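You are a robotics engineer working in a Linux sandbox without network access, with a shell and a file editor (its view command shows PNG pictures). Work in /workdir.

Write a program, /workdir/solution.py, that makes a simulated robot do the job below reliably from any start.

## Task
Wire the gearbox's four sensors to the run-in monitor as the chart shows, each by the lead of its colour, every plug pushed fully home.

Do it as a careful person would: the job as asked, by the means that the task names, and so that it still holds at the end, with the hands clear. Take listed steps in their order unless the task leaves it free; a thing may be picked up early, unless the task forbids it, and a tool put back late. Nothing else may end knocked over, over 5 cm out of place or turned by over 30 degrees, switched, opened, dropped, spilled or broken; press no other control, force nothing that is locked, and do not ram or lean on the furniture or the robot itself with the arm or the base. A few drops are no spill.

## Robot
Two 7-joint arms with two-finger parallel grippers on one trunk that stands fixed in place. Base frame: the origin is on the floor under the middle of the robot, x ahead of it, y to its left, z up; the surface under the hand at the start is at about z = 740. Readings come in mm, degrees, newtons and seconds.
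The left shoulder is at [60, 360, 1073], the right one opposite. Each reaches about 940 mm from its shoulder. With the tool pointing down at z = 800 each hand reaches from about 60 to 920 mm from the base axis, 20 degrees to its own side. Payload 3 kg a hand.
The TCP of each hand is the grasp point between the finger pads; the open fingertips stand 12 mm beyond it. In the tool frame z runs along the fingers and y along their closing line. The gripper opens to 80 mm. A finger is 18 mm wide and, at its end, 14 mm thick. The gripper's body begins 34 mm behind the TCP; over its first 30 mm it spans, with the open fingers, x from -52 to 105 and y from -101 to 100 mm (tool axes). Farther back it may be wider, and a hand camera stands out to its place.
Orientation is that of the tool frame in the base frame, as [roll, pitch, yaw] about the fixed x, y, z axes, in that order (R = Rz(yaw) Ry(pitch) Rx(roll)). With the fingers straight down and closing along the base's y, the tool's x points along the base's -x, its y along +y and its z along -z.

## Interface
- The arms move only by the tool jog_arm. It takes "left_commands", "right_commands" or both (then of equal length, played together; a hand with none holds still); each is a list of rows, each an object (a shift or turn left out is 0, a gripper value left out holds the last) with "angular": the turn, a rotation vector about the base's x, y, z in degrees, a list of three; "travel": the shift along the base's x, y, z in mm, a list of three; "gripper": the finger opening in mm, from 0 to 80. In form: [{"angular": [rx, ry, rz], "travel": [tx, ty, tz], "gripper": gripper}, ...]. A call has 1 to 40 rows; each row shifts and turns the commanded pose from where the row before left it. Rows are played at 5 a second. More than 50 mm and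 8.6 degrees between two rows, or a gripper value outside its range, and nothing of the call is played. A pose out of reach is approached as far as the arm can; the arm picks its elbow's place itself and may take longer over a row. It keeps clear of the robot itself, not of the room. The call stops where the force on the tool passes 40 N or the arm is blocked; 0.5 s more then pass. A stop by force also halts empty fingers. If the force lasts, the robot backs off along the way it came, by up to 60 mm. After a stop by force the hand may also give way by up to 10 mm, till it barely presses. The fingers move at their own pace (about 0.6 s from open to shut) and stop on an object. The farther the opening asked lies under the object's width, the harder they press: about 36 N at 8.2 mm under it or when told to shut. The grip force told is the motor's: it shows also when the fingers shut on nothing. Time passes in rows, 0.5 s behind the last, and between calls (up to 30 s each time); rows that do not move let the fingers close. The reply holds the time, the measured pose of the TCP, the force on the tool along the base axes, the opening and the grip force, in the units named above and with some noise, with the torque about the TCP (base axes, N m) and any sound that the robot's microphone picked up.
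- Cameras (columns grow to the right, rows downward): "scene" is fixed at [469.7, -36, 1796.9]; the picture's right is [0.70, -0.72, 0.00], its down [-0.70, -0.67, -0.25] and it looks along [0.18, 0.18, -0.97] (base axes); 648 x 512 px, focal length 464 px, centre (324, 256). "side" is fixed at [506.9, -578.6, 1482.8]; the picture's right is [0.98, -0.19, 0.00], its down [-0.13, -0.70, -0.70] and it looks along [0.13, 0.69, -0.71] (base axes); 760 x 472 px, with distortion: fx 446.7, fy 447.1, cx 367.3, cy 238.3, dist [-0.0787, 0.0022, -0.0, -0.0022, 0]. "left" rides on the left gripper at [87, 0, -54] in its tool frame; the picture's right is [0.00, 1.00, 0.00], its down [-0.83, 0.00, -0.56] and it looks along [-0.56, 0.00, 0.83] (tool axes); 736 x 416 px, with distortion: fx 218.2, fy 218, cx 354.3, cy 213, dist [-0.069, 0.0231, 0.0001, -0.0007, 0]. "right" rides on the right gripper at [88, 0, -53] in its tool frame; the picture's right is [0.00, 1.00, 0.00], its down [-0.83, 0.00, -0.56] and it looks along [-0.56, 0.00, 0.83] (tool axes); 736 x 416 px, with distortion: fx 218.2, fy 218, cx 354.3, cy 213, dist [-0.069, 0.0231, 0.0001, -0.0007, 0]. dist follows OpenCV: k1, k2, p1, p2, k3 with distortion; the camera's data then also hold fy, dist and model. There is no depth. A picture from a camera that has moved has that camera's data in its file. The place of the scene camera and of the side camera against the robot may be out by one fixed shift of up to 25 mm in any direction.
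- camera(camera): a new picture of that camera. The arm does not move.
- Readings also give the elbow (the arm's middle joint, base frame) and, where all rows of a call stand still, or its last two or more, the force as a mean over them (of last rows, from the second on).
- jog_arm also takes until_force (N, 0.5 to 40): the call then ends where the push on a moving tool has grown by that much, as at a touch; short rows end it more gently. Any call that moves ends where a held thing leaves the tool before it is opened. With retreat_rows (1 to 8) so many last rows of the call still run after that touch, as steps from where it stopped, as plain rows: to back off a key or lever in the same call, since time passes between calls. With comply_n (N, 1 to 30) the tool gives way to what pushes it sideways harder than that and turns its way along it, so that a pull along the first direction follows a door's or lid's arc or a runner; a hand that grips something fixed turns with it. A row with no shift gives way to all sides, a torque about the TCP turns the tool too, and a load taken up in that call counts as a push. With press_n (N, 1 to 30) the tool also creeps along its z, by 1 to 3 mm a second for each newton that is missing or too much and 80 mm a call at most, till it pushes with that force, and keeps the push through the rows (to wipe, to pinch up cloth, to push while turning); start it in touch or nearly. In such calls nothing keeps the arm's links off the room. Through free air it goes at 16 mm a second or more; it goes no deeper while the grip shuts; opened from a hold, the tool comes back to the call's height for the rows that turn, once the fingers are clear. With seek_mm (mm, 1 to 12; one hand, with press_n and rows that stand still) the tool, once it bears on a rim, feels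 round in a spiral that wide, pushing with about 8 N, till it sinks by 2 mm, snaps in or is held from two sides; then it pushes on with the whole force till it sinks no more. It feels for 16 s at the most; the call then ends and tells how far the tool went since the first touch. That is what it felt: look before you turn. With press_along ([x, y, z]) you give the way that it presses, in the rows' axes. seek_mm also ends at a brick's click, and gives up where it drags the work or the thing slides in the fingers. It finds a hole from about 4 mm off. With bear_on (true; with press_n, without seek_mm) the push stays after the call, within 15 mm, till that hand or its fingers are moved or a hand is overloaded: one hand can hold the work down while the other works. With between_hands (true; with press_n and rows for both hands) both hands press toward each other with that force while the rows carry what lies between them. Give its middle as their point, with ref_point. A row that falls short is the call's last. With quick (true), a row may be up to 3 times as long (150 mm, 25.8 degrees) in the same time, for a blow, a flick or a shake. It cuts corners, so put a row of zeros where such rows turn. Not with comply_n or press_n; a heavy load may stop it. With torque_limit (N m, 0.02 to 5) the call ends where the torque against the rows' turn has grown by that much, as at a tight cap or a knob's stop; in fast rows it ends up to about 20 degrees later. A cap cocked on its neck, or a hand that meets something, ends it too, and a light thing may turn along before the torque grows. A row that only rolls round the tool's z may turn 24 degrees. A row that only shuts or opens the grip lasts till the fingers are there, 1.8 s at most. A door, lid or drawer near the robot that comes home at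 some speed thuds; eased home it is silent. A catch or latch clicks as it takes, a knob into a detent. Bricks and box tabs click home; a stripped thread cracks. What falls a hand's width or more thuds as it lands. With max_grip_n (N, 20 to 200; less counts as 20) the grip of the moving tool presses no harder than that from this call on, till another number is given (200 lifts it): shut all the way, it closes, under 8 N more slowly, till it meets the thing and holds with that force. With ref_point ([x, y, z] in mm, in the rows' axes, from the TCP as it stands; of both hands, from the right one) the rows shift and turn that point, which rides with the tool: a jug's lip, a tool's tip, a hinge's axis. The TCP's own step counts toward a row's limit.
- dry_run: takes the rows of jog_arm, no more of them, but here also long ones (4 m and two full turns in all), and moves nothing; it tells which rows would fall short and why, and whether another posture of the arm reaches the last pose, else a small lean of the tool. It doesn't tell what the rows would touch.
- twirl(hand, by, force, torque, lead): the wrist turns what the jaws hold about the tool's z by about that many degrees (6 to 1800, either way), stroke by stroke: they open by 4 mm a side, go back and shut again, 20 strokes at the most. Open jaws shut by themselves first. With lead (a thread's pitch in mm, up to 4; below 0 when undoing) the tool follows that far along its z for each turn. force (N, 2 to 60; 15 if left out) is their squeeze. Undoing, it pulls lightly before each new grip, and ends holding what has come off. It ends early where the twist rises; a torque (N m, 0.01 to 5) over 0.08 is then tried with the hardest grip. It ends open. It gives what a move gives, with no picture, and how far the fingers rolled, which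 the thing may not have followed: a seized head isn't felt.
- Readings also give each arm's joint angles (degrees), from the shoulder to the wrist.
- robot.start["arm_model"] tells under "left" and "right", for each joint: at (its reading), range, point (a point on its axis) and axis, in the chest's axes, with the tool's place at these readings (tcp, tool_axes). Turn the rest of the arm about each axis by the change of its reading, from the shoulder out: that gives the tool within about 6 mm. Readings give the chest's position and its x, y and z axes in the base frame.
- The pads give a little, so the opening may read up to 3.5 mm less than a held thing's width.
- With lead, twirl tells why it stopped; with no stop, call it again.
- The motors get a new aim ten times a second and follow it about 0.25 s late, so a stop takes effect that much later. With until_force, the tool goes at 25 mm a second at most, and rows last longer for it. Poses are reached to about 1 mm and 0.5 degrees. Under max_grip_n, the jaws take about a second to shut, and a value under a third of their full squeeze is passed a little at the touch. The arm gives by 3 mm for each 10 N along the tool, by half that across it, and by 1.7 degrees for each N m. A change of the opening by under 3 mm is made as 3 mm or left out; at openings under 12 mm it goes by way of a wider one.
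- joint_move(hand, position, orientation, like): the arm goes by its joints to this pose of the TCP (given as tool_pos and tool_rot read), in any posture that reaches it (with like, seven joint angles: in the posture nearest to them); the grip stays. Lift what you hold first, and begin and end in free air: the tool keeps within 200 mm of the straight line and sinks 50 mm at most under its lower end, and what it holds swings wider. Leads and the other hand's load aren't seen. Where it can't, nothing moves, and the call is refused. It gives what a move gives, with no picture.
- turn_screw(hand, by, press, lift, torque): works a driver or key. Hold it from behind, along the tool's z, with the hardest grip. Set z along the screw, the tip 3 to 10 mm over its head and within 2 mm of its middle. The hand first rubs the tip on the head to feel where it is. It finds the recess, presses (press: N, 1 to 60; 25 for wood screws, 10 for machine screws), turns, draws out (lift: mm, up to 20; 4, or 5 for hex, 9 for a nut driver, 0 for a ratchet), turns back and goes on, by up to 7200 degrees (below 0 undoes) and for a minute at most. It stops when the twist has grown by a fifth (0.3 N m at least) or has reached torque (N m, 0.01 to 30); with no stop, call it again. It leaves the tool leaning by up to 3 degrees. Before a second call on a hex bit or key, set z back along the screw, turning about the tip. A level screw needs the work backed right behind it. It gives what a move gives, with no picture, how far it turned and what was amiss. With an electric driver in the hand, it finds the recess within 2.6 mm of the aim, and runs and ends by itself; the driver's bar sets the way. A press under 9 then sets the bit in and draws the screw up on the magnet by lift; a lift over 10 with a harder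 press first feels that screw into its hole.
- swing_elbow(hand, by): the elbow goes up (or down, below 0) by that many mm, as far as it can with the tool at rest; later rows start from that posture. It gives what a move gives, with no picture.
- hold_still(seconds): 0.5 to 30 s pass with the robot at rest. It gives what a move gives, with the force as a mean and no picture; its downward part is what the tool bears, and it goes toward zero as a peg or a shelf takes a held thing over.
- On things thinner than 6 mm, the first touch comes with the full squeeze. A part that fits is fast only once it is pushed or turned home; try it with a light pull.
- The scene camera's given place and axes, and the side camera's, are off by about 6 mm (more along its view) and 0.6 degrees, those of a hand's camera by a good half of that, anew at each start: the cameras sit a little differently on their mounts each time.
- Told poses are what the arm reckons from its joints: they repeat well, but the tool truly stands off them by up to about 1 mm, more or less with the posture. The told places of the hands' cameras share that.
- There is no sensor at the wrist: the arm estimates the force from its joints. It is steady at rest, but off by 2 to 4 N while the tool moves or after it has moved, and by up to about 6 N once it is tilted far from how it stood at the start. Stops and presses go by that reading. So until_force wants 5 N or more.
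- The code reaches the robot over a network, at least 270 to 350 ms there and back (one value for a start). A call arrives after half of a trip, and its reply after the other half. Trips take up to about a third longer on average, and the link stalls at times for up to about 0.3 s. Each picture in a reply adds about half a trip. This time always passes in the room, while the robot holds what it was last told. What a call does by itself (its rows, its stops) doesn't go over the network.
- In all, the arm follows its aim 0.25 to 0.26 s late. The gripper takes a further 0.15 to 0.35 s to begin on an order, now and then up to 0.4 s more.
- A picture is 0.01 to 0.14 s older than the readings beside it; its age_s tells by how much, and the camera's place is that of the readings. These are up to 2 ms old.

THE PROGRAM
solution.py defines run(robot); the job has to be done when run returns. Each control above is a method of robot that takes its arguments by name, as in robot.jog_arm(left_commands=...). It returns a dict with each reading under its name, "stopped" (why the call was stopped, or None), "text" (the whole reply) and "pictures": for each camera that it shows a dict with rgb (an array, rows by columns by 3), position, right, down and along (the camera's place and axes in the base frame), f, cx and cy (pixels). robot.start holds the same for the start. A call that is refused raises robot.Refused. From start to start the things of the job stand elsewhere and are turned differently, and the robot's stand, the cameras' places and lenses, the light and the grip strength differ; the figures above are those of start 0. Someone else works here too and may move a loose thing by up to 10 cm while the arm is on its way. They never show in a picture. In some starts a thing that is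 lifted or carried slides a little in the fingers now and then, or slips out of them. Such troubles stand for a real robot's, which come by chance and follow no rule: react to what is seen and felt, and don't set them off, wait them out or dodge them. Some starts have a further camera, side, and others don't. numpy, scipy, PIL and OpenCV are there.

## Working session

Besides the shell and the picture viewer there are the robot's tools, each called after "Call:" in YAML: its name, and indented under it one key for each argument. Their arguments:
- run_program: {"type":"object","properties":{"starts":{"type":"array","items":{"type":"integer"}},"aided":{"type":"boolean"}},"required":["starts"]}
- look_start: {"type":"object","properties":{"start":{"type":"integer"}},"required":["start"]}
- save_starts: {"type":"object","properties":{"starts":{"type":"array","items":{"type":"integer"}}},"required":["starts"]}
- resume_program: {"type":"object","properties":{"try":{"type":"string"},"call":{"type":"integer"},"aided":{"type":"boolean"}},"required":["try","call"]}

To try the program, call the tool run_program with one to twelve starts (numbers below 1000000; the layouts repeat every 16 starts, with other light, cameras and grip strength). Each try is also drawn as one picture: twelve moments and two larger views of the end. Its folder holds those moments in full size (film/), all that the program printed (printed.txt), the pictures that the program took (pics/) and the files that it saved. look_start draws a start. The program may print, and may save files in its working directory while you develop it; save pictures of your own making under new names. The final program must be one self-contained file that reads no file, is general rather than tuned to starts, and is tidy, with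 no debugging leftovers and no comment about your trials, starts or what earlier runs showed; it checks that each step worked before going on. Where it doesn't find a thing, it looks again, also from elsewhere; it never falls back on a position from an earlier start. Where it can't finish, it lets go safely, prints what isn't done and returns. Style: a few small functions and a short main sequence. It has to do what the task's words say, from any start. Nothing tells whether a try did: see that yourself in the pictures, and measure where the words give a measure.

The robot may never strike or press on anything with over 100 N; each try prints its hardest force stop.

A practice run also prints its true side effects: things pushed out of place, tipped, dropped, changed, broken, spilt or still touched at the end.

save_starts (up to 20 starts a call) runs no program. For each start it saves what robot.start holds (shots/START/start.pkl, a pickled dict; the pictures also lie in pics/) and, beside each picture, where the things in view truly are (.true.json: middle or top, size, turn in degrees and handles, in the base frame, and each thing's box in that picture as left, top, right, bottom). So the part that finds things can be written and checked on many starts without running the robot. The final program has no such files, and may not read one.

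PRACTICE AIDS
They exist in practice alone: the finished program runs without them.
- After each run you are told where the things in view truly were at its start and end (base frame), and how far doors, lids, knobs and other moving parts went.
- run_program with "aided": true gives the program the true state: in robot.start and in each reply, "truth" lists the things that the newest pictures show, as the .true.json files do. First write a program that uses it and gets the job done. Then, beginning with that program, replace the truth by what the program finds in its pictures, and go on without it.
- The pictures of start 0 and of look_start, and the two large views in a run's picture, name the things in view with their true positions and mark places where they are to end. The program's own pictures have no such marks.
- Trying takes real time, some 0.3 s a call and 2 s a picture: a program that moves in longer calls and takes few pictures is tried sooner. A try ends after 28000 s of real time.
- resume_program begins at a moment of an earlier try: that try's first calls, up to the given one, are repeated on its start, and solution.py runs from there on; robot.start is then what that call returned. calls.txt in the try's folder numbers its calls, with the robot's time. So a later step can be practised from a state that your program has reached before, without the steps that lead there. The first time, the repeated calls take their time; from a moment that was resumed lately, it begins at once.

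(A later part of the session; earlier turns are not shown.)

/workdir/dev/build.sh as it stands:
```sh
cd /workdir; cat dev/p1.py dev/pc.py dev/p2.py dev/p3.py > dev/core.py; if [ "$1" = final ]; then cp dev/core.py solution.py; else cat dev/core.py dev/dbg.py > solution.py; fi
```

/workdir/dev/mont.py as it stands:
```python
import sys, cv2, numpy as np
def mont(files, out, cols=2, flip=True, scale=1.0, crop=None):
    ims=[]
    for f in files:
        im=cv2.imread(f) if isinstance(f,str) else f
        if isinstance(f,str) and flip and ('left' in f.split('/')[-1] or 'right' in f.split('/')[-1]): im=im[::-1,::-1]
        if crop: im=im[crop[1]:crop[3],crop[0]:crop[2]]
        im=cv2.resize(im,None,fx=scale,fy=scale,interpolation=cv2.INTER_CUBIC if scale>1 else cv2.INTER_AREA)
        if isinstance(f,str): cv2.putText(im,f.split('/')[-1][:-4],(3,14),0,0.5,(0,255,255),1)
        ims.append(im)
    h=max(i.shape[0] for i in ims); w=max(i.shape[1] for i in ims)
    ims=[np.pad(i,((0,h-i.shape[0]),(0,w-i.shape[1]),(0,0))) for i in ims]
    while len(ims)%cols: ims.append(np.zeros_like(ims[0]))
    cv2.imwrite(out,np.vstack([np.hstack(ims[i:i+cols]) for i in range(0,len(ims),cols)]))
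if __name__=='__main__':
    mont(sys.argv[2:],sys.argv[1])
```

Call:
run_program:
  starts: [100,101,102,103,104,105,106,107,108,109,110,111]

```text
start 100: the program ran to its end; ended at 1255 s after 563 calls; force stops 0; side effects: none; picture: runs/038_start100/film.png
truly, at the start (base frame, mm): red lead middle [480.0, -106.0, 743.0]; red plug middle [450.0, 177.0, 747.0], turned 6.0 degrees; red plug middle [510.0, -389.0, 747.0], turned 6.0 degrees; blue lead middle [561.0, -22.0, 743.0]; blue plug middle [521.0, 246.0, 747.0], turned -6.0 degrees; blue plug middle [544.0, -284.0, 747.0], turned -24.0 degrees; yellow lead middle [547.0, 101.0, 743.0]; yellow plug middle [581.0, 383.0, 747.0], turned -7.0 degrees; yellow plug middle [509.0, -181.0, 747.0], turned -6.0 degrees; green lead middle [428.0, -7.0, 743.0]; green plug middle [425.0, 278.0, 747.0], turned 1.0 degrees; green plug middle [431.0, -291.0, 747.0], turned 1.0 degrees
truly, at the end (base frame, mm): red lead middle [519.0, 25.0, 766.0]; red plug middle [620.0, 240.0, 786.0], turned -87.0 degrees; red plug middle [620.0, -186.0, 786.0], turned 91.0 degrees; blue lead middle [498.0, 56.0, 761.0]; blue plug middle [620.0, 180.0, 786.0], turned -89.0 degrees; blue plug middle [620.0, -82.0, 786.0], turned 90.0 degrees; yellow lead middle [513.0, -36.0, 759.0]; yellow plug middle [620.0, 120.0, 786.0], turned -90.0 degrees; yellow plug middle [620.0, -238.0, 786.0], turned -90.0 degrees; green lead middle [482.0, -21.0, 758.0]; green plug middle [620.0, 60.0, 786.0], turned -90.0 degrees; green plug middle [620.0, -134.0, 786.0], turned 91.0 degrees
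Trying again: the right arm cannot reach its goal
Trying again: the right arm cannot reach its goal
Trying again: the right arm cannot reach its goal
Trying again: the right arm cannot reach its goal
Trying again: the right arm cannot reach its goal
Trying again: the right arm cannot reach its goal
Trying again: the right arm cannot reach its goal
Trying again: the right arm cannot reach its goal
Trying again: the right arm cannot reach its goal
Trying again: the right arm cannot reach its goal
Trying again: the right arm cannot reach its goal
Trying again: the right arm cannot reach its goal
Trying again: the right arm cannot reach its goal
Trying again: the right arm cannot reach its goal
Trying again: the right arm cannot reach its goal
Trying again: the right arm cannot reach its goal
Trying again: the right arm cannot reach its goal
Trying again: the right arm cannot reach its goal
Trying again: the right arm cannot reach its goal
Trying again: the right arm cannot reach its goal
Trying again: the right arm cannot reach its goal
Trying again: the right arm cannot reach its goal
Trying again: the right arm cannot reach its goal
Trying again: the right arm cannot reach its goal
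Trying again: the right arm cannot reach its goal
Trying again: the right arm cannot reach its goal
Trying again: the right arm cannot reach its goal
Trying again: the right arm cannot reach its goal
Trying again: the right arm cannot reach its goal
Trying again: the right arm cannot reach its goal
Trying again: the right arm cannot reach its goal
Trying again: the right arm cannot reach its goal
Trying again: the right arm cannot reach its goal
Trying again: the right arm cannot reach its goal
All eight plugs are home.

start 101: the program ran to its end; ended at 1681 s after 698 calls; force stops 0; side effects: none; picture: runs/038_start101/film.png
truly, at the start (base frame, mm): red lead middle [680.0, 25.0, 743.0]; red plug middle [664.0, 309.0, 747.0], turned 3.0 degrees; red plug middle [694.0, -259.0, 747.0], turned 3.0 degrees; blue lead middle [633.0, 37.0, 743.0]; blue plug middle [629.0, 319.0, 747.0], turned -1.0 degrees; blue plug middle [632.0, -246.0, 747.0], turned 0.0 degrees; yellow lead middle [584.0, 35.0, 743.0]; yellow plug middle [577.0, 320.0, 747.0], turned 2.0 degrees; yellow plug middle [591.0, -250.0, 747.0], turned 2.0 degrees; green lead middle [647.0, 182.0, 744.0]; green plug middle [680.0, 460.0, 747.0], turned -9.0 degrees; green plug middle [602.0, -95.0, 747.0], turned -7.0 degrees
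truly, at the end (base frame, mm): red lead middle [639.0, 144.0, 760.0]; red plug middle [720.0, 340.0, 786.0], turned -90.0 degrees; red plug middle [720.0, -86.0, 786.0], turned 92.0 degrees; blue lead middle [616.0, 165.0, 760.0]; blue plug middle [720.0, 280.0, 786.0], turned -90.0 degrees; blue plug middle [720.0, 18.0, 786.0], turned 89.0 degrees; yellow lead middle [673.0, 13.0, 761.0]; yellow plug middle [720.0, 220.0, 786.0], turned -90.0 degrees; yellow plug middle [720.0, -138.0, 786.0], turned -90.0 degrees; green lead middle [636.0, 141.0, 767.0]; green plug middle [720.0, 160.0, 786.0], turned -87.0 degrees; green plug middle [720.0, -34.0, 786.0], turned -90.0 degrees
Trying again: the left arm stopped in row 3 (left hand): the force on the tool changed by as much as was asked; the commanded pose now lies on the row's line, as far along as the tool got
Trying again: the left arm stopped in row 3 (left hand): the force on the tool changed by as much as was asked; the commanded pose now lies on the row's line, as far along as the tool got
Trying again: the left arm stopped in row 4 (left hand): the force on the tool changed by as much as was asked; the commanded pose now lies on the row's line, as far along as the tool got
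Trying again: the left arm stopped in row 5 (left hand): the force on the tool changed by as much as was asked; the commanded pose now lies on the row's line, as far along as the tool got
Trying again: the left arm stopped in row 2 (left hand): the force on the tool changed by as much as was asked; the commanded pose now lies on the row's line, as far along as the tool got
Trying again: the left arm stopped in row 5 (left hand): the force on the tool changed by as much as was asked; the commanded pose now lies on the row's line, as far along as the tool got
Trying again: the right arm stopped in row 5 (right hand): the force on the tool changed by as much as was asked; the commanded pose now lies on the row's line, as far along as the tool got
All eight plugs are home.

start 102: the program ran to its end; ended at 1144 s after 467 calls; force stops 2, the hardest at 42 N; side effects: none; picture: runs/038_start102/film.png
truly, at the start (base frame, mm): red lead middle [719.0, -28.0, 743.0]; red plug middle [741.0, 255.0, 747.0], turned 2.0 degrees; red plug middle [693.0, -310.0, 747.0], turned 4.0 degrees; blue lead middle [688.0, 66.0, 743.0]; blue plug middle [716.0, 348.0, 747.0], turned -6.0 degrees; blue plug middle [673.0, -218.0, 747.0], turned -2.0 degrees; yellow lead middle [690.0, 69.0, 744.0]; yellow plug middle [654.0, 347.0, 747.0], turned 4.0 degrees; yellow plug middle [735.0, -210.0, 747.0], turned 9.0 degrees; green lead middle [711.0, 195.0, 743.0]; green plug middle [658.0, 469.0, 747.0], turned 11.0 degrees; green plug middle [762.0, -77.0, 747.0], turned -11.0 degrees
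truly, at the end (base frame, mm): red lead middle [685.0, 114.0, 764.0]; red plug middle [770.0, 340.0, 786.0], turned -90.0 degrees; red plug middle [770.0, -86.0, 786.0], turned -90.0 degrees; blue lead middle [685.0, 96.0, 762.0]; blue plug middle [770.0, 280.0, 786.0], turned 90.0 degrees; blue plug middle [770.0, 18.0, 786.0], turned 92.0 degrees; yellow lead middle [664.0, 66.0, 757.0]; yellow plug middle [770.0, 220.0, 786.0], turned -88.0 degrees; yellow plug middle [770.0, -138.0, 786.0], turned 90.0 degrees; green lead middle [641.0, 100.0, 754.0]; green plug middle [770.0, 160.0, 786.0], turned -88.0 degrees; green plug middle [770.0, -34.0, 786.0], turned 91.0 degrees
All eight plugs are home.

start 103: the program ran to its end; ended at 1103 s after 442 calls; force stops 0; side effects: none; picture: runs/038_start103/film.png
truly, at the start (base frame, mm): red lead middle [774.0, 85.0, 743.0]; red plug middle [752.0, 369.0, 747.0], turned 5.0 degrees; red plug middle [795.0, -199.0, 747.0], turned 5.0 degrees; blue lead middle [683.0, 98.0, 743.0]; blue plug middle [725.0, 376.0, 747.0], turned -10.0 degrees; blue plug middle [663.0, -185.0, 747.0], turned -5.0 degrees; yellow lead middle [694.0, 253.0, 743.0]; yellow plug middle [632.0, 530.0, 747.0], turned 13.0 degrees; yellow plug middle [757.0, -25.0, 747.0], turned 13.0 degrees; green lead middle [552.0, 232.0, 743.0]; green plug middle [495.0, 511.0, 747.0], turned 12.0 degrees; green plug middle [610.0, -46.0, 747.0], turned 12.0 degrees
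truly, at the end (base frame, mm): red lead middle [681.0, 226.0, 760.0]; red plug middle [770.0, 440.0, 786.0], turned -90.0 degrees; red plug middle [770.0, 14.0, 786.0], turned 119.0 degrees; blue lead middle [657.0, 290.0, 756.0]; blue plug middle [770.0, 380.0, 786.0], turned -85.0 degrees; blue plug middle [770.0, 118.0, 786.0], turned 90.0 degrees; yellow lead middle [672.0, 167.0, 760.0]; yellow plug middle [770.0, 320.0, 786.0], turned -88.0 degrees; yellow plug middle [770.0, -38.0, 786.0], turned -91.0 degrees; green lead middle [631.0, 175.0, 758.0]; green plug middle [770.0, 260.0, 786.0], turned -89.0 degrees; green plug middle [770.0, 66.0, 786.0], turned 89.0 degrees
Trying again: the left fingers have no proper hold
All eight plugs are home.

start 104: the program ran to its end; ended at 1032 s after 418 calls; force stops 1, the hardest at 41 N; side effects: none; picture: runs/038_start104/film.png
truly, at the start (base frame, mm): red lead middle [548.0, -101.0, 743.0]; red plug middle [503.0, 178.0, 747.0], turned 7.0 degrees; red plug middle [603.0, -379.0, 747.0], turned 10.0 degrees; blue lead middle [524.0, 45.0, 743.0]; blue plug middle [536.0, 326.0, 747.0], turned -3.0 degrees; blue plug middle [512.0, -232.0, 747.0], turned 13.0 degrees; yellow lead middle [345.0, -82.0, 743.0]; yellow plug middle [310.0, 190.0, 747.0], turned -5.0 degrees; yellow plug middle [402.0, -355.0, 747.0], turned 8.0 degrees; green lead middle [331.0, -14.0, 743.0]; green plug middle [352.0, 270.0, 747.0], turned -4.0 degrees; green plug middle [304.0, -297.0, 747.0], turned -5.0 degrees
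truly, at the end (base frame, mm): red lead middle [482.0, 23.0, 758.0]; red plug middle [570.0, 240.0, 786.0], turned -90.0 degrees; red plug middle [570.0, -186.0, 786.0], turned 90.0 degrees; blue lead middle [441.0, 40.0, 759.0]; blue plug middle [570.0, 180.0, 786.0], turned -90.0 degrees; blue plug middle [570.0, -82.0, 786.0], turned 90.0 degrees; yellow lead middle [451.0, -55.0, 761.0]; yellow plug middle [570.0, 120.0, 786.0], turned -89.0 degrees; yellow plug middle [570.0, -238.0, 786.0], turned 91.0 degrees; green lead middle [431.0, -24.0, 758.0]; green plug middle [570.0, 60.0, 786.0], turned -89.0 degrees; green plug middle [570.0, -134.0, 786.0], turned 90.0 degrees
All eight plugs are home.

start 105: the program ran to its end; ended at 1304 s after 509 calls; force stops 2, the hardest at 42 N; side effects: none; picture: runs/038_start105/film.png
truly, at the start (base frame, mm): red lead middle [657.0, 106.0, 743.0]; red plug middle [642.0, 390.0, 747.0], turned 4.0 degrees; red plug middle [672.0, -179.0, 747.0], turned 4.0 degrees; blue lead middle [607.0, 39.0, 743.0]; blue plug middle [599.0, 323.0, 747.0], turned 2.0 degrees; blue plug middle [615.0, -246.0, 747.0], turned 2.0 degrees; yellow lead middle [456.0, -27.0, 743.0]; yellow plug middle [508.0, 253.0, 747.0], turned -10.0 degrees; yellow plug middle [404.0, -307.0, 747.0], turned -10.0 degrees; green lead middle [533.0, 207.0, 743.0]; green plug middle [562.0, 490.0, 747.0], turned -5.0 degrees; green plug middle [505.0, -76.0, 747.0], turned -5.0 degrees
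truly, at the end (base frame, mm): red lead middle [575.0, 129.0, 761.0]; red plug middle [670.0, 340.0, 786.0], turned -90.0 degrees; red plug middle [670.0, -86.0, 786.0], turned 90.0 degrees; blue lead middle [553.0, 138.0, 757.0]; blue plug middle [670.0, 280.0, 786.0], turned -90.0 degrees; blue plug middle [670.0, 18.0, 786.0], turned -90.0 degrees; yellow lead middle [550.0, 37.0, 762.0]; yellow plug middle [670.0, 220.0, 786.0], turned -90.0 degrees; yellow plug middle [670.0, -138.0, 786.0], turned 93.0 degrees; green lead middle [536.0, 84.0, 758.0]; green plug middle [670.0, 160.0, 786.0], turned -90.0 degrees; green plug middle [670.0, -34.0, 786.0], turned 91.0 degrees
Trying again: the right arm stopped in row 4 (right hand): the force on the tool changed by as much as was asked; the commanded pose now lies on the row's line, as far along as the tool got
Trying again: the blue plug for socket 2 of the gearbox is not lying as it was seen
All eight plugs are home.

start 106: the program ran to its end; ended at 977 s after 401 calls; force stops 0; side effects: none; picture: runs/038_start106/film.png
truly, at the start (base frame, mm): red lead middle [654.0, 82.0, 743.0]; red plug middle [612.0, 364.0, 747.0], turned 9.0 degrees; red plug middle [696.0, -199.0, 747.0], turned 9.0 degrees; blue lead middle [593.0, 207.0, 743.0]; blue plug middle [581.0, 492.0, 747.0], turned 3.0 degrees; blue plug middle [604.0, -77.0, 747.0], turned 3.0 degrees; yellow lead middle [507.0, 17.0, 743.0]; yellow plug middle [520.0, 301.0, 747.0], turned -2.0 degrees; yellow plug middle [495.0, -268.0, 747.0], turned -2.0 degrees; green lead middle [470.0, 115.0, 743.0]; green plug middle [415.0, 394.0, 747.0], turned 12.0 degrees; green plug middle [527.0, -163.0, 747.0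], turned 9.0 degrees
truly, at the end (base frame, mm): red lead middle [575.0, 176.0, 759.0]; red plug middle [670.0, 390.0, 786.0], turned -90.0 degrees; red plug middle [670.0, -36.0, 786.0], turned 90.0 degrees; blue lead middle [535.0, 206.0, 756.0]; blue plug middle [670.0, 330.0, 785.0], turned -85.0 degrees; blue plug middle [670.0, 68.0, 786.0], turned 90.0 degrees; yellow lead middle [554.0, 96.0, 758.0]; yellow plug middle [670.0, 270.0, 786.0], turned -90.0 degrees; yellow plug middle [670.0, -88.0, 786.0], turned 90.0 degrees; green lead middle [539.0, 125.0, 759.0]; green plug middle [670.0, 210.0, 786.0], turned -87.0 degrees; green plug middle [670.0, 16.0, 786.0], turned 91.0 degrees
All eight plugs are home.

start 107: the program ran to its end; ended at 895 s after 369 calls; force stops 1, the hardest at 41 N; side effects: none; picture: runs/038_start107/film.png
truly, at the start (base frame, mm): red lead middle [581.0, 63.0, 743.0]; red plug middle [583.0, 348.0, 747.0], turned 0.0 degrees; red plug middle [578.0, -221.0, 747.0], turned 0.0 degrees; blue lead middle [480.0, 27.0, 743.0]; blue plug middle [539.0, 303.0, 747.0], turned -7.0 degrees; blue plug middle [439.0, -254.0, 747.0], turned -11.0 degrees; yellow lead middle [495.0, 95.0, 743.0]; yellow plug middle [483.0, 377.0, 747.0], turned 3.0 degrees; yellow plug middle [506.0, -187.0, 747.0], turned 2.0 degrees; green lead middle [361.0, 40.0, 743.0]; green plug middle [365.0, 324.0, 747.0], turned -1.0 degrees; green plug middle [356.0, -245.0, 747.0], turned -1.0 degrees
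truly, at the end (base frame, mm): red lead middle [524.0, 125.0, 763.0]; red plug middle [620.0, 340.0, 786.0], turned -89.0 degrees; red plug middle [620.0, -86.0, 786.0], turned 90.0 degrees; blue lead middle [502.0, 114.0, 758.0]; blue plug middle [620.0, 280.0, 786.0], turned -90.0 degrees; blue plug middle [620.0, 18.0, 786.0], turned 90.0 degrees; yellow lead middle [506.0, 58.0, 758.0]; yellow plug middle [620.0, 220.0, 786.0], turned -88.0 degrees; yellow plug middle [620.0, -138.0, 786.0], turned 90.0 degrees; green lead middle [480.0, 73.0, 759.0]; green plug middle [620.0, 160.0, 786.0], turned -89.0 degrees; green plug middle [620.0, -34.0, 786.0], turned 90.0 degrees
All eight plugs are home.

start 108: the program ran to its end; ended at 1821 s after 903 calls; force stops 0; side effects: none; picture: runs/038_start108/film.png
truly, at the start (base frame, mm): red lead middle [561.0, 48.0, 743.0]; red plug middle [578.0, 332.0, 747.0], turned -3.0 degrees; red plug middle [542.0, -236.0, 747.0], turned -3.0 degrees; blue lead middle [548.0, 215.0, 743.0]; blue plug middle [581.0, 498.0, 747.0], turned -6.0 degrees; blue plug middle [517.0, -68.0, 747.0], turned -6.0 degrees; yellow lead middle [498.0, 119.0, 743.0]; yellow plug middle [509.0, 403.0, 747.0], turned -2.0 degrees; yellow plug middle [488.0, -166.0, 747.0], turned -2.0 degrees; green lead middle [385.0, 162.0, 743.0]; green plug middle [363.0, 446.0, 747.0], turned 5.0 degrees; green plug middle [406.0, -122.0, 747.0], turned 5.0 degrees
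truly, at the end (base frame, mm): red lead middle [517.0, 150.0, 749.0]; red plug middle [622.0, 373.0, 747.0], turned -29.0 degrees; red plug middle [619.0, -36.0, 786.0], turned 92.0 degrees; blue lead middle [495.0, 177.0, 760.0]; blue plug middle [620.0, 330.0, 786.0], turned -88.0 degrees; blue plug middle [620.0, 68.0, 786.0], turned 91.0 degrees; yellow lead middle [506.0, 104.0, 755.0]; yellow plug middle [619.0, 270.0, 785.0], turned -83.0 degrees; yellow plug middle [619.0, -88.0, 785.0], turned 93.0 degrees; green lead middle [482.0, 126.0, 756.0]; green plug middle [620.0, 210.0, 786.0], turned -88.0 degrees; green plug middle [619.0, 16.0, 785.0], turned 97.0 degrees
n the row's line, as far along as the tool got
Trying again: the right fingers have no proper hold
Trying again: the left fingers have no proper hold
Trying again: the right fingers have no proper hold
Trying again: the left fingers have no proper hold
Trying again: no loose plug is seen where a hand can take it
Trying again: no loose plug is seen where a hand can take it
Trying again: no loose plug is seen where a hand can take it
Trying again: no loose plug is seen where a hand can take it
Trying again: no loose plug is seen where a hand can take it
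Trying again: no loose plug is seen where a hand can take it
Trying again: no loose plug is seen where a hand can take it
Trying again: no loose plug is seen where a hand can take it
Trying again: no loose plug is seen where a hand can take it
Trying again: no loose plug is seen where a hand can take it
Trying again: no loose plug is seen where a hand can take it
Trying again: no loose plug is seen where a hand can take it
Trying again: no loose plug is seen where a hand can take it
Trying again: no loose plug is seen where a hand can take it
Trying again: no loose plug is seen where a hand can take it
Trying again: no loose plug is seen where a hand can take it
Trying again: no loose plug is seen where a hand can take it
Trying again: no loose plug is seen where a hand can take it
Trying again: no loose plug is seen where a hand can take it
Trying again: no loose plug is seen where a hand can take it
Trying again: no loose plug is seen where a hand can take it
Trying again: no loose plug is seen where a hand can take it
Trying again: no loose plug is seen where a hand can take it
Trying again: no loose plug is seen where a hand can take it
Trying again: no loose plug is seen where a hand can take it
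Trying again: no loose plug is seen where a hand can take it
Trying again: no loose plug is seen where a hand can take it
Trying again: no loose plug is seen where a hand can take it
Trying again: no loose plug is seen where a hand can take it
Trying again: no loose plug is seen where a hand can take it
Trying again: no loose plug is seen where a hand can take it
Not done, as these are not surely home: red plug for socket 1 of the gearbox; red plug for socket 3 of the monitor; yellow plug for socket 3 of the gearbox; yellow plug for socket 4 of the monitor; green plug for socket 4 of the gearbox; green plug for socket 2 of the monitor; blue plug for socket 2 of the gearbox; blue plug for socket 1 of the monitor.

start 109: the program ran to its end; ended at 1199 s after 471 calls; force stops 1, the hardest at 43 N; side effects: none; picture: runs/038_start109/film.png
truly, at the start (base frame, mm): red lead middle [576.0, -119.0, 743.0]; red plug middle [550.0, 164.0, 747.0], turned 6.0 degrees; red plug middle [602.0, -403.0, 747.0], turned 6.0 degrees; blue lead middle [677.0, 98.0, 743.0]; blue plug middle [693.0, 383.0, 747.0], turned -6.0 degrees; blue plug middle [664.0, -186.0, 747.0], turned -2.0 degrees; yellow lead middle [634.0, -113.0, 743.0]; yellow plug middle [658.0, 161.0, 747.0], turned -21.0 degrees; yellow plug middle [649.0, -394.0, 747.0], turned 3.0 degrees; green lead middle [605.0, -28.0, 743.0]; green plug middle [605.0, 253.0, 747.0], turned -8.0 degrees; green plug middle [615.0, -311.0, 747.0], turned 1.0 degrees
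truly, at the end (base frame, mm): red lead middle [582.0, 15.0, 757.0]; red plug middle [670.0, 240.0, 786.0], turned -90.0 degrees; red plug middle [670.0, -186.0, 786.0], turned 91.0 degrees; blue lead middle [534.0, 53.0, 759.0]; blue plug middle [670.0, 180.0, 786.0], turned -90.0 degrees; blue plug middle [670.0, -82.0, 786.0], turned 91.0 degrees; yellow lead middle [550.0, -60.0, 756.0]; yellow plug middle [670.0, 120.0, 786.0], turned -90.0 degrees; yellow plug middle [670.0, -238.0, 786.0], turned 93.0 degrees; green lead middle [566.0, -40.0, 759.0]; green plug middle [670.0, 60.0, 786.0], turned -90.0 degrees; green plug middle [670.0, -134.0, 786.0], turned 90.0 degrees
All eight plugs are home.

start 110: the program ran to its end; ended at 943 s after 397 calls; force stops 2, the hardest at 42 N; side effects: none; picture: runs/038_start110/film.png
truly, at the start (base frame, mm): red lead middle [701.0, -26.0, 743.0]; red plug middle [738.0, 257.0, 747.0], turned -7.0 degrees; red plug middle [665.0, -308.0, 747.0], turned -7.0 degrees; blue lead middle [609.0, -48.0, 743.0]; blue plug middle [551.0, 220.0, 747.0], turned 38.0 degrees; blue plug middle [575.0, -327.0, 747.0], turned -9.0 degrees; yellow lead middle [664.0, 99.0, 743.0]; yellow plug middle [690.0, 383.0, 747.0], turned -2.0 degrees; yellow plug middle [635.0, -185.0, 747.0], turned -5.0 degrees; green lead middle [597.0, 126.0, 743.0]; green plug middle [624.0, 409.0, 747.0], turned -5.0 degrees; green plug middle [571.0, -158.0, 747.0], turned -5.0 degrees
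truly, at the end (base frame, mm): red lead middle [675.0, 76.0, 759.0]; red plug middle [770.0, 290.0, 786.0], turned -89.0 degrees; red plug middle [770.0, -136.0, 786.0], turned 90.0 degrees; blue lead middle [642.0, 68.0, 759.0]; blue plug middle [770.0, 230.0, 786.0], turned -90.0 degrees; blue plug middle [770.0, -32.0, 786.0], turned 90.0 degrees; yellow lead middle [675.0, 26.0, 762.0]; yellow plug middle [770.0, 170.0, 786.0], turned -89.0 degrees; yellow plug middle [770.0, -188.0, 786.0], turned -91.0 degrees; green lead middle [638.0, 38.0, 759.0]; green plug middle [770.0, 110.0, 786.0], turned -90.0 degrees; green plug middle [770.0, -84.0, 786.0], turned 91.0 degrees
Trying again: the left fingers have no proper hold
All eight plugs are home.

start 111: the program ran to its end; ended at 984 s after 394 calls; force stops 1, the hardest at 40 N; side effects: none; picture: runs/038_start111/film.png
truly, at the start (base frame, mm): red lead middle [582.0, 16.0, 743.0]; red plug middle [582.0, 299.0, 747.0], turned 12.0 degrees; red plug middle [574.0, -268.0, 747.0], turned 0.0 degrees; blue lead middle [504.0, -31.0, 743.0]; blue plug middle [578.0, 222.0, 747.0], turned -32.0 degrees; blue plug middle [503.0, -307.0, 747.0], turned 1.0 degrees; yellow lead middle [498.0, 89.0, 743.0]; yellow plug middle [518.0, 368.0, 747.0], turned -7.0 degrees; yellow plug middle [471.0, -187.0, 747.0], turned 7.0 degrees; green lead middle [417.0, 67.0, 743.0]; green plug middle [412.0, 352.0, 747.0], turned 1.0 degrees; green plug middle [422.0, -218.0, 747.0], turned 1.0 degrees
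truly, at the end (base frame, mm): red lead middle [526.0, 76.0, 758.0]; red plug middle [620.0, 290.0, 786.0], turned -90.0 degrees; red plug middle [620.0, -136.0, 785.0], turned 94.0 degrees; blue lead middle [543.0, 71.0, 760.0]; blue plug middle [620.0, 230.0, 786.0], turned 90.0 degrees; blue plug middle [620.0, -32.0, 786.0], turned 90.0 degrees; yellow lead middle [518.0, 16.0, 759.0]; yellow plug middle [620.0, 170.0, 786.0], turned -90.0 degrees; yellow plug middle [620.0, -188.0, 786.0], turned 90.0 degrees; green lead middle [479.0, 12.0, 758.0]; green plug middle [620.0, 110.0, 786.0], turned -87.0 degrees; green plug middle [620.0, -84.0, 786.0], turned 92.0 degrees
All eight plugs are home.
```

```bash
cd /workdir; cat runs/038_start108/printed.txt | cut -c1-150 | uniq -c; ls runs/038_start108 runs/038_start108/pics | head -40; ls runs/038_start108/pics | wc -l; head -5 runs/038_start108/calls.txt
```

```text
      1 Trying again: the left fingers have no proper hold
      1 Trying again: the red plug for socket 1 of the gearbox is not lying as it was seen
      1 Trying again: the left arm stopped in row 7 (left hand): the force on the tool changed by as much as was asked; the commanded pose now lies on the row
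      1 Trying again: the right fingers have no proper hold
      1 Trying again: the left fingers have no proper hold
      1 Trying again: the right fingers have no proper hold
      1 Trying again: the left fingers have no proper hold
     31 Trying again: no loose plug is seen where a hand can take it
      1 Not done, as these are not surely home: red plug for socket 1 of the gearbox; red plug for socket 3 of the monitor; yellow plug for socket 3 of the ge
runs/038_start108:
calls.txt
film
film.png
pics
printed.txt
solution.py

runs/038_start108/pics:
000_left.json
000_left.png
000_right.json
000_right.png
000_scene.json
000_scene.png
000_side.json
000_side.png
002_right.json
002_right.png
004_right.json
004_right.png
007_right.json
007_right.png
009_left.json
009_left.png
012_left.json
012_left.png
014_left.json
014_left.png
016_left.json
016_left.png
019_left.json
019_left.png
022_left.json
022_left.png
027_right.json
027_right.png
029_right.json
029_right.png
032_right.json
388
1 2.7 s jog_arm
2 3.0 s camera
3 4.8 s jog_arm
4 5.1 s camera
5 6.8 s jog_arm
```

View /workdir/runs/038_start108/film.png

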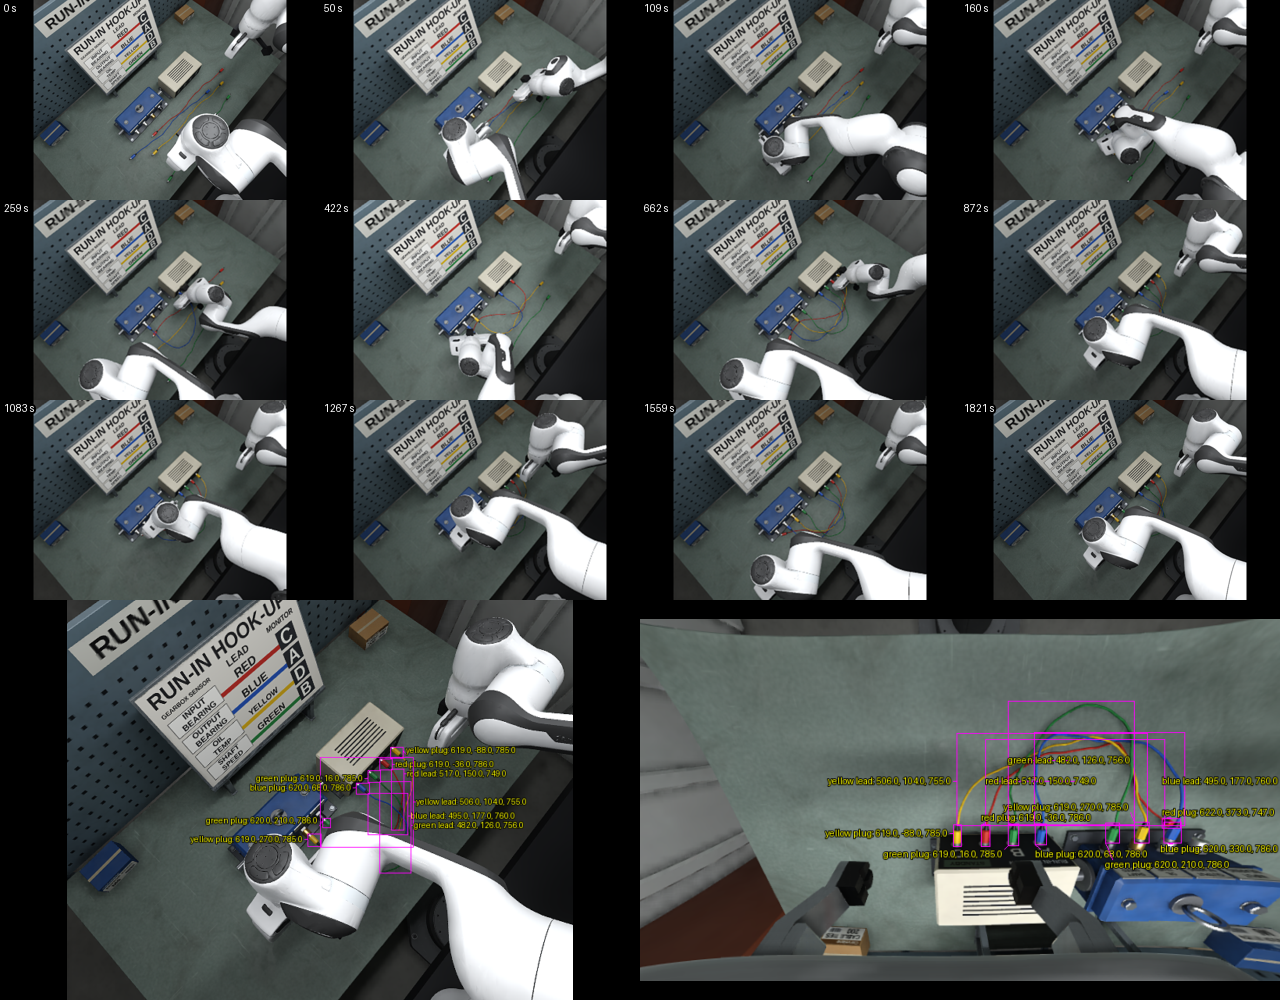

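```bash
cd /workdir && cp solution.py dev/final_v1.py && sh dev/build.sh && cat dev/t24.py
```

```text
import pickle,sys,cv2,numpy as np
sys.path.insert(0,'dev')
from mont import mont
ims=[]
for a in sys.argv[1:]:
    run,*ns=a.split(':'); log=pickle.load(open(f'runs/{run}/log.pkl','rb'))
    for n in ns:
        im=np.ascontiguousarray(np.asarray(log[int(n)]['pic']['rgb'])[:,100:620]); cv2.putText(im,f"{run[-7:]}:{n} {log[int(n)]['tag']}",(5,20),0,.6,(255,255,0),1); ims.append(im)
ims+=[ims[0]*0]*(-len(ims)%3)
cv2.imwrite('v/a.png',np.vstack([np.hstack(ims[i:i+3]) for i in range(0,len(ims),3)])[...,::-1])
```

Call:
run_program:
  starts: [108,100,101]

```text
start 108: the program ran to its end; ended at 1783 s after 884 calls; force stops 0; side effects: none; picture: runs/039_start108/film.png
truly, at the start (base frame, mm): red lead middle [561.0, 48.0, 743.0]; red plug middle [578.0, 332.0, 747.0], turned -3.0 degrees; red plug middle [542.0, -236.0, 747.0], turned -3.0 degrees; blue lead middle [548.0, 215.0, 743.0]; blue plug middle [581.0, 498.0, 747.0], turned -6.0 degrees; blue plug middle [517.0, -68.0, 747.0], turned -6.0 degrees; yellow lead middle [498.0, 119.0, 743.0]; yellow plug middle [509.0, 403.0, 747.0], turned -2.0 degrees; yellow plug middle [488.0, -166.0, 747.0], turned -2.0 degrees; green lead middle [385.0, 162.0, 743.0]; green plug middle [363.0, 446.0, 747.0], turned 5.0 degrees; green plug middle [406.0, -122.0, 747.0], turned 5.0 degrees
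truly, at the end (base frame, mm): red lead middle [513.0, 211.0, 759.0]; red plug middle [620.0, 390.0, 786.0], turned 90.0 degrees; red plug middle [619.0, -17.0, 747.0], turned 31.0 degrees; blue lead middle [492.0, 171.0, 757.0]; blue plug middle [620.0, 330.0, 786.0], turned -86.0 degrees; blue plug middle [619.0, 68.0, 785.0], turned 93.0 degrees; yellow lead middle [506.0, 111.0, 760.0]; yellow plug middle [620.0, 270.0, 785.0], turned -85.0 degrees; yellow plug middle [619.0, -88.0, 787.0], turned 84.0 degrees; green lead middle [479.0, 121.0, 759.0]; green plug middle [620.0, 210.0, 785.0], turned -85.0 degrees; green plug middle [620.0, 16.0, 786.0], turned 87.0 degrees
Not done, as these are not surely home: red plug for socket 1 of the gearbox; red plug for socket 3 of the monitor; yellow plug for socket 3 of the gearbox; yellow plug for socket 4 of the monitor; green plug for socket 4 of the gearbox; green plug for socket 2 of the monitor; blue plug for socket 2 of the gearbox; blue plug for socket 1 of the monitor.
rg:move bg bm rm:drag T rm:drag T T rm:drag T rm:drag T T rm:drag T yg rg gg gm ym T T T T T T T T T T T T T T T T T T T T T T T T T T T T T T

start 100: the program ran to its end; ended at 1012 s after 421 calls; force stops 0; side effects: none; picture: runs/039_start100/film.png
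truly, at the start (base frame, mm): red lead middle [480.0, -106.0, 743.0]; red plug middle [450.0, 177.0, 747.0], turned 6.0 degrees; red plug middle [510.0, -389.0, 747.0], turned 6.0 degrees; blue lead middle [561.0, -22.0, 743.0]; blue plug middle [521.0, 246.0, 747.0], turned -6.0 degrees; blue plug middle [544.0, -284.0, 747.0], turned -24.0 degrees; yellow lead middle [547.0, 101.0, 743.0]; yellow plug middle [581.0, 383.0, 747.0], turned -7.0 degrees; yellow plug middle [509.0, -181.0, 747.0], turned -6.0 degrees; green lead middle [428.0, -7.0, 743.0]; green plug middle [425.0, 278.0, 747.0], turned 1.0 degrees; green plug middle [431.0, -291.0, 747.0], turned 1.0 degrees
truly, at the end (base frame, mm): red lead middle [521.0, 25.0, 768.0]; red plug middle [620.0, 240.0, 786.0], turned -90.0 degrees; red plug middle [620.0, -186.0, 786.0], turned 90.0 degrees; blue lead middle [492.0, 61.0, 757.0]; blue plug middle [620.0, 180.0, 786.0], turned -90.0 degrees; blue plug middle [620.0, -82.0, 786.0], turned 90.0 degrees; yellow lead middle [513.0, -38.0, 758.0]; yellow plug middle [620.0, 120.0, 786.0], turned -89.0 degrees; yellow plug middle [620.0, -238.0, 786.0], turned -90.0 degrees; green lead middle [482.0, -21.0, 759.0]; green plug middle [620.0, 60.0, 786.0], turned -90.0 degrees; green plug middle [620.0, -134.0, 786.0], turned 90.0 degrees
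All eight plugs are home.
rg:move yg bg T bg bm m bm ym gg gm rm rg P P P P P P P P

start 101: the program ran to its end; ended at 980 s after 408 calls; force stops 0; side effects: none; picture: runs/039_start101/film.png
truly, at the start (base frame, mm): red lead middle [680.0, 25.0, 743.0]; red plug middle [664.0, 309.0, 747.0], turned 3.0 degrees; red plug middle [694.0, -259.0, 747.0], turned 3.0 degrees; blue lead middle [633.0, 37.0, 743.0]; blue plug middle [629.0, 319.0, 747.0], turned -1.0 degrees; blue plug middle [632.0, -246.0, 747.0], turned 0.0 degrees; yellow lead middle [584.0, 35.0, 743.0]; yellow plug middle [577.0, 320.0, 747.0], turned 2.0 degrees; yellow plug middle [591.0, -250.0, 747.0], turned 2.0 degrees; green lead middle [647.0, 182.0, 744.0]; green plug middle [680.0, 460.0, 747.0], turned -9.0 degrees; green plug middle [602.0, -95.0, 747.0], turned -7.0 degrees
truly, at the end (base frame, mm): red lead middle [645.0, 110.0, 755.0]; red plug middle [720.0, 340.0, 786.0], turned -90.0 degrees; red plug middle [720.0, -86.0, 786.0], turned 90.0 degrees; blue lead middle [626.0, 112.0, 760.0]; blue plug middle [720.0, 280.0, 787.0], turned -94.0 degrees; blue plug middle [720.0, 18.0, 786.0], turned 89.0 degrees; yellow lead middle [619.0, 38.0, 761.0]; yellow plug middle [720.0, 220.0, 786.0], turned -90.0 degrees; yellow plug middle [720.0, -138.0, 786.0], turned -90.0 degrees; green lead middle [622.0, 135.0, 759.0]; green plug middle [720.0, 160.0, 786.0], turned -87.0 degrees; green plug middle [720.0, -34.0, 786.0], turned -90.0 degrees
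All eight plugs are home.
gg gm rm rg:move T yg bg bm ym rg m rg P P P P P P P P
```

```bash
cd /workdir && cut -c1-200 runs/039_start108/detail.txt | head -150
```

```text
   chart [('red', 0), ('red', 2), ('yellow', 2), ('yellow', 3), ('green', 3), ('green', 1), ('blue', 1), ('blue', 0)] [-99.8  35.5 102.1 130.7 -34.1  74.9  23. ]
t=81.1 pic15 rg[-59,32]88 rm[-93,230]-94 yg[-127,104]84 ym[-146,159]-90 gg[-273,147]95 gm[-227,114]-85 bg[-56,199]84 bm[-117,59]-97
  -> move rg
   grasp ([-3.0, 0.0, 7.65449273936192, 250.0, 20.0], 22.5)
   hold [-3.   0.  -8.2] False 13.3
   laid [-219,116] [756.3 -89.9  20. ]
t=145.8 pic18 rg[-222,103]92 rm[-87,135]-80 yg[-127,105]84 ym[-146,159]-91 gg[-273,148]95 gm[-228,113]-86 bg[-57,199]84 bm[-117,59]-97
  -> plug bg
   grasp ([-11.0, 0.0, 6.680526635148869, 0.0, 10.0], 0.5)
   hold [11.   0.  -6.7] True 12.9
     jog l 193.1 seek [607.5 329.5 793.2   0.5   7.9] [ 1.7 -0.7 -1.8] 12.9 ['went [6.2, 0.1, 1.2]', 'heard: snap', 'stopped in row 5: sank']
t=214.7 pic21 rg[-221,102]92 rm[-87,135]-80 yg[-127,105]84 ym[-146,159]-91 gg[-273,147]94 gm[-227,113]-86 bm[-116,47]-93
  -> plug bm
   grasp ([-11.0, 0.0, 8.192304845413265, 0.0, 30.0], 10.5)
   hold [11.   0.  -8.4] True 13.3
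     jog r 259.6 seek [609.   68.4 794.4  -0.7  28.4] [-0.8  1.2  2.3] 13.3 ['went [7.2, -0.2, -0.5]', 'heard: snap', 'stopped in row 5: sank']
t=281.8 pic24 rg[-213,113]94 rm[-7,10]-158 yg[-127,105]83 ym[-146,159]-91 gg[-273,147]95 gm[-227,114]-85
  -> drag rm
   grasp ([-40.0, 0.0, 7.65449273936192, -10.0, 20.0], 23.7)
   cord right [446.8 130.7 755.5 -45.2  20. ] 291 35
     jog r 307.2 12 [432.5 137.5 785.5 -40.4  20.4] [ 3.9 -2.5 -0.4] 3.1 ['stopped in row 2: force rose']
   TROUBLE the right arm stopped in row 2 (right hand): the force on the tool changed by as much as was asked; the comman
   inspect pic26 bg:-0.3 bm:-0.6
t=349.6 pic28 rg[-212,114]89 rm:loose yg[-128,103]89 ym[-146,158]-92 gg[-273,146]95 gm[-227,112]-86
  -> drag rm
   grasp ([-40.0, 0.0, 7.65449273936192, 0.0, 20.0], 23.2)
   cord right [434.8 134.7 755.5 -47.5  20. ] 329 37
     jog r 373.6 12 [427.2 153.1 786.1 -44.2  20.8] [ 5.6 -2.1  1.5] 3.1 ['stopped in row 2: force rose']
   TROUBLE the right arm stopped in row 2 (right hand): the force on the tool changed by as much as was asked; the comman
     jog l 395.4 None [580.  315.8 928.6  -0.1   7.4] [-0.6  0.8 -0.9] 79.9 ['left hand out of reach, approached as far as the arm can: row 9 (row 9: the arm would meet the other arm; short by 6.0 mm 
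   TROUBLE the left arm cannot reach its goal
   inspect pic30 bg:-0.4 bm:-0.9
t=423.2 pic32 rg[-204,115]74 rm[-7,13]-175 yg[-127,105]84 ym[-146,159]-91 gg[-273,147]95 gm[-227,114]-86
  -> drag rm
   grasp ([-40.0, 0.0, 7.65449273936192, 0.0, 20.0], 23.5)
   cord right [430.8 134.7 755.5 -47.1  20. ] 283 32
     jog r 448.1 12 [423.  148.7 785.4 -43.9  20.7] [ 4.  -0.8 -0.3] 3.1 ['stopped in row 2: force rose']
   TROUBLE the right arm stopped in row 2 (right hand): the force on the tool changed by as much as was asked; the comman
   inspect pic34 bg:-0.6 bm:-0.5
t=490.9 pic36 rg[-198,112]63 rm[-7,10]-89 yg[-128,103]88 ym[-146,158]-93 gg[-273,146]94 gm[-228,113]-86
  -> drag rm
   grasp ([-40.0, 0.0, 7.65449273936192, 0.0, 20.0], 25.5)
   cord right [422.8 138.7 755.5 -49.4  20. ] 304 37
     jog r 515.5 12 [417.6 161.2 785.1 -46.7  20.3] [ 6.2 -3.6  1.9] 3.1 ['stopped in row 2: force rose']
   TROUBLE the right arm stopped in row 2 (right hand): the force on the tool changed by as much as was asked; the comman
     jog l 537.7 None [574.2 334.4 935.8   0.4   5.9] [ 0.4  1.  -0.7] 79.9 ['left hand out of reach, approached as far as the arm can: row 9 (row 9: the arm would meet the other arm; short by 27.0 mm
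   TROUBLE the left arm cannot reach its goal
   inspect pic38 bg:-0.7 bm:-0.5
t=566.5 pic40 rg[-199,114]64 rm[-9,7]-90 yg[-127,105]84 ym[-146,159]-91 gg[-273,147]94 gm[-227,113]-86
  -> drag rm
   grasp ([-40.0, 0.0, 7.65449273936192, 0.0, 20.0], 22.9)
   cord right [426.8 132.7 755.5 -45.   20. ] 334 35
     jog r 593.3 12 [425.  161.9 786.4 -42.7  21.1] [ 3.2 -1.   1.2] 3.4 ['stopped in row 2: force rose']
   TROUBLE the right arm stopped in row 2 (right hand): the force on the tool changed by as much as was asked; the comman
   inspect pic42 bg:-0.3 bm:-0.4
t=639.2 pic44 rg[-210,117]78 rm[-8,4]-82 yg[-128,103]89 ym[-146,158]-93 gg[-273,146]94 gm[-227,113]-86
  -> plug yg
   grasp ([-11.0, 0.0, 7.65449273936192, 0.0, 20.0], 0.0)
   hold [11.   0.  -7.8] True 12.9
     jog l 680.8 seek [607.  269.8 793.7   0.3  17.8] [-2.4  0.8  2.1] 12.9 ['went [6.4, 0.5, 0.8]', 'heard: snap', 'stopped in row 5: sank']
t=704.2 pic47 rg[-210,117]79 rm[-8,5]-79 ym[-146,156]-93 gg[-273,146]95 gm[-227,112]-86
  -> plug rg
   grasp ([-11.0, 0.0, 7.65449273936192, 0.0, 20.0], 0.0)
   hold [11.   0.  -7.3] True 12.9
     jog l 745.5 seek [608.5 389.7 793.8  -0.1  18.1] [-0.8  0.1  3. ] 12.9 ['went [7.1, 0.4, 1.0]', 'heard: snap', 'stopped in row 5: sank']
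t=768.6 pic50 rm[-12,10]-50 ym[-146,156]-93 gg[-273,146]94 gm[-228,113]-86
  -> plug gg
   grasp ([-11.0, 0.0, 7.65449273936192, 0.0, 20.0], 0.0)
   hold [11.   0.  -7.7] True 12.9
     jog l 818.6 seek [608.  209.8 793.4   0.1  17.3] [-1.   2.   2.2] 12.9 ['went [7.6, 0.3, 0.8]', 'heard: snap', 'stopped in row 5: sank']
t=841.1 pic53 rm[-12,11]-50 ym[-147,156]-93 gm[-229,117]-74
  -> plug gm
   grasp ([-11.0, 0.0, 8.192304845413265, 0.0, 30.0], 0.5)
   hold [11.   0.  -8.1] True 12.9
     jog r 887.1 seek [609.5  16.6 795.7  -0.5  27.7] [-2.3  0.5 -0.7] 12.9 ['went [7.7, 0.1, 1.0]', 'heard: snap', 'stopped in row 5: sank']
t=908.9 pic56 rm[-12,10]-51 ym[-146,156]-93
  -> plug ym
   grasp ([-11.0, 0.0, 8.192304845413265, 0.0, 30.0], 0.5)
   hold [11.   0.  -8.3] True 12.9
     jog r 949.7 seek [610.3 -87.6 796.   -0.4  27.4] [ 1.8  1.3 -1. ] 12.9 ['went [7.7, 0.1, 1.0]', 'heard: snap', 'stopped in row 5: sank']
t=971.6 pic59 rm[-12,10]-49
   TROUBLE no loose plug is seen where a hand can take it
   inspect pic61 rg:-0.8 yg:-0.1 ym:-1.6 gg:0.4 gm:-0.9 bg:-0.2 bm:-0.3
t=1000.1 pic63 rm[-13,11]-58
   TROUBLE no loose plug is seen where a hand can take it
   inspect pic65 rg:-0.6 yg:0.2 ym:-1.7 gg:0.8 gm:-1.0 bg:-0.1 bm:0.1
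t=1026.3 pic67 rm[-13,11]-55
   TROUBLE no loose plug is seen where a hand can take it
   inspect pic69 rg:-0.8 yg:-0.0 ym:-1.3 gg:0.5 gm:-1.0 bg:-0.3 bm:0.0
t=1053.3 pic71 rm[-12,11]-51
   TROUBLE no loose plug is seen where a hand can take it
   inspect pic73 rg:-0.2 yg:0.6 ym:-1.9 gg:1.2 gm:-1.0 bg:0.4 bm:-0.3
t=1081.7 pic75 rm[-13,11]-57
   TROUBLE no loose plug is seen where a hand can take it
   inspect pic77 rg:-0.5 yg:0.3 ym:-1.8 gg:0.7 gm:-1.3 bg:-0.0 bm:-0.7
t=1107.9 pic79 rm[-13,11]-55
   TROUBLE no loose plug is seen where a hand can take it
   inspect pic81 rg:-0.9 yg:-0.3 ym:-1.6 gg:0.3 gm:-1.3 bg:-0.5 bm:-0.4
t=1134.7 pic83 rm[-12,10]-49
   TROUBLE no loose plug is seen where a hand can take it
   inspect pic85 rg:-0.5 yg:0.3 ym:-1.8 gg:0.7 gm:-0.8 bg:0.0 bm:0.3
t=1163.2 pic87 rm[-13,11]-58
   TROUBLE no loose plug is seen where a hand can take it
   inspect pic89 rg:-0.9 yg:0.1 ym:-1.5 gg:0.6 gm:-1.1 bg:-0.1 bm:-0.2
t=1189.3 pic91 rm[-13,11]-54
   TROUBLE no loose plug is seen where a hand can take it
   inspect pic93 rg:-0.8 yg:-0.0 ym:-1.8 gg:0.6 gm:-1.3 bg:-0.2 bm:-0.3
t=1216.1 pic95 rm[-12,11]-51
   TROUBLE no loose plug is seen where a hand can take it
   inspect pic97 rg:-0.6 yg:0.1 ym:-1.8 gg:0.6 gm:-1.1 bg:-0.0 bm:-0.1
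t=1244.5 pic99 rm[-13,11]-59
   TROUBLE no loose plug is seen where a hand can take it
   inspect pic101 rg:-1.0 yg:-0.0 ym:-1.8 gg:0.2 gm:-1.3 bg:-0.3 bm:-0.6
t=1270.5 pic103 rm[-13,11]-54
   TROUBLE no loose plug is seen where a hand can take it
   inspect pic105 rg:-0.8 yg:-0.0 ym:-1.7 gg:0.5 gm:-1.1 bg:-0.2 bm:-0.6
t=1297.3 pic107 rm[-12,10]-50
   TROUBLE no loose plug is seen where a hand can take it
   inspect pic109 rg:-0.8 yg:-0.1 ym:-1.7 gg:0.4 gm:-0.7 bg:-0.3 bm:-0.1
t=1325.8 pic111 rm[-14,11]-59
   TROUBLE no loose plug is seen where a hand can take it
   inspect pic113 rg:-0.8 yg:0.1 ym:-1.9 gg:0.6 gm:-1.4 bg:0.0 bm:-0.7
t=1352.1 pic115 rm[-13,11]-56
   TROUBLE no loose plug is seen where a hand can take it
   inspect pic117 rg:-0.6 yg:-0.0 ym:-1.6 gg:0.6 gm:-1.0 bg:-0.0 bm:-0.1
t=1378.9 pic119 rm[-12,10]-51
   TROUBLE no loose plug is seen where a hand can take it
   inspect pic121 rg:-0.5 yg:0.3 ym:-1.7 gg:0.8 gm:-1.4 bg:0.0 bm:-0.2
t=1407.3 pic123 rm[-13,11]-58
   TROUBLE no loose plug is seen where a hand can take it
   inspect pic125 rg:-0.8 yg:-0.0 ym:-1.8 gg:0.5 gm:-1.3 bg:-0.2 bm:-0.4
t=1433.5 pic127 rm[-13,11]-55
   TROUBLE no loose plug is seen where a hand can take it
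   inspect pic129 rg:-0.9 yg:-0.2 ym:-1.3 gg:0.4 gm:-1.0 bg:-0.3 bm:-0.1
t=1460.6 pic131 rm[-12,11]-51
   TROUBLE no loose plug is seen where a hand can take it
   inspect pic133 rg:-0.5 yg:0.2 ym:-2.0 gg:0.6 gm:-1.3 bg:0.1 bm:-0.2
t=1489.2 pic135 rm[-13,11]-59
   TROUBLE no loose plug is seen where a hand can take it
   inspect pic137 rg:-0.5 yg:0.2 ym:-1.6 gg:0.8 gm:-1.0 bg:0.1 bm:-0.3
t=1515.8 pic139 rm[-13,11]-57
   TROUBLE no loose plug is seen where a hand can take it
   inspect pic141 rg:-0.9 yg:-0.2 ym:-1.7 gg:0.4 gm:-1.2 bg:-0.2 bm:-0.3
t=1543.1 pic143 rm[-12,10]-51
   TROUBLE no loose plug is seen where a hand can take it
   inspect pic145 rg:-0.5 yg:0.1 ym:-1.8 gg:0.7 gm:-0.7 bg:0.0 bm:-0.2
t=1572.0 pic147 rm[-14,11]-59
   TROUBLE no loose plug is seen where a hand can take it
   inspect pic149 rg:-1.1 yg:-0.1 ym:-1.4 gg:0.3 gm:-0.8 bg:-0.3 bm:-0.2
t=1598.6 pic151 rm[-13,11]-55
```

```bash
cd /workdir && python3 dev/t24.py 039_start108:15:16:18:19:21:22:24:25:29
```

```text
(no output)
```

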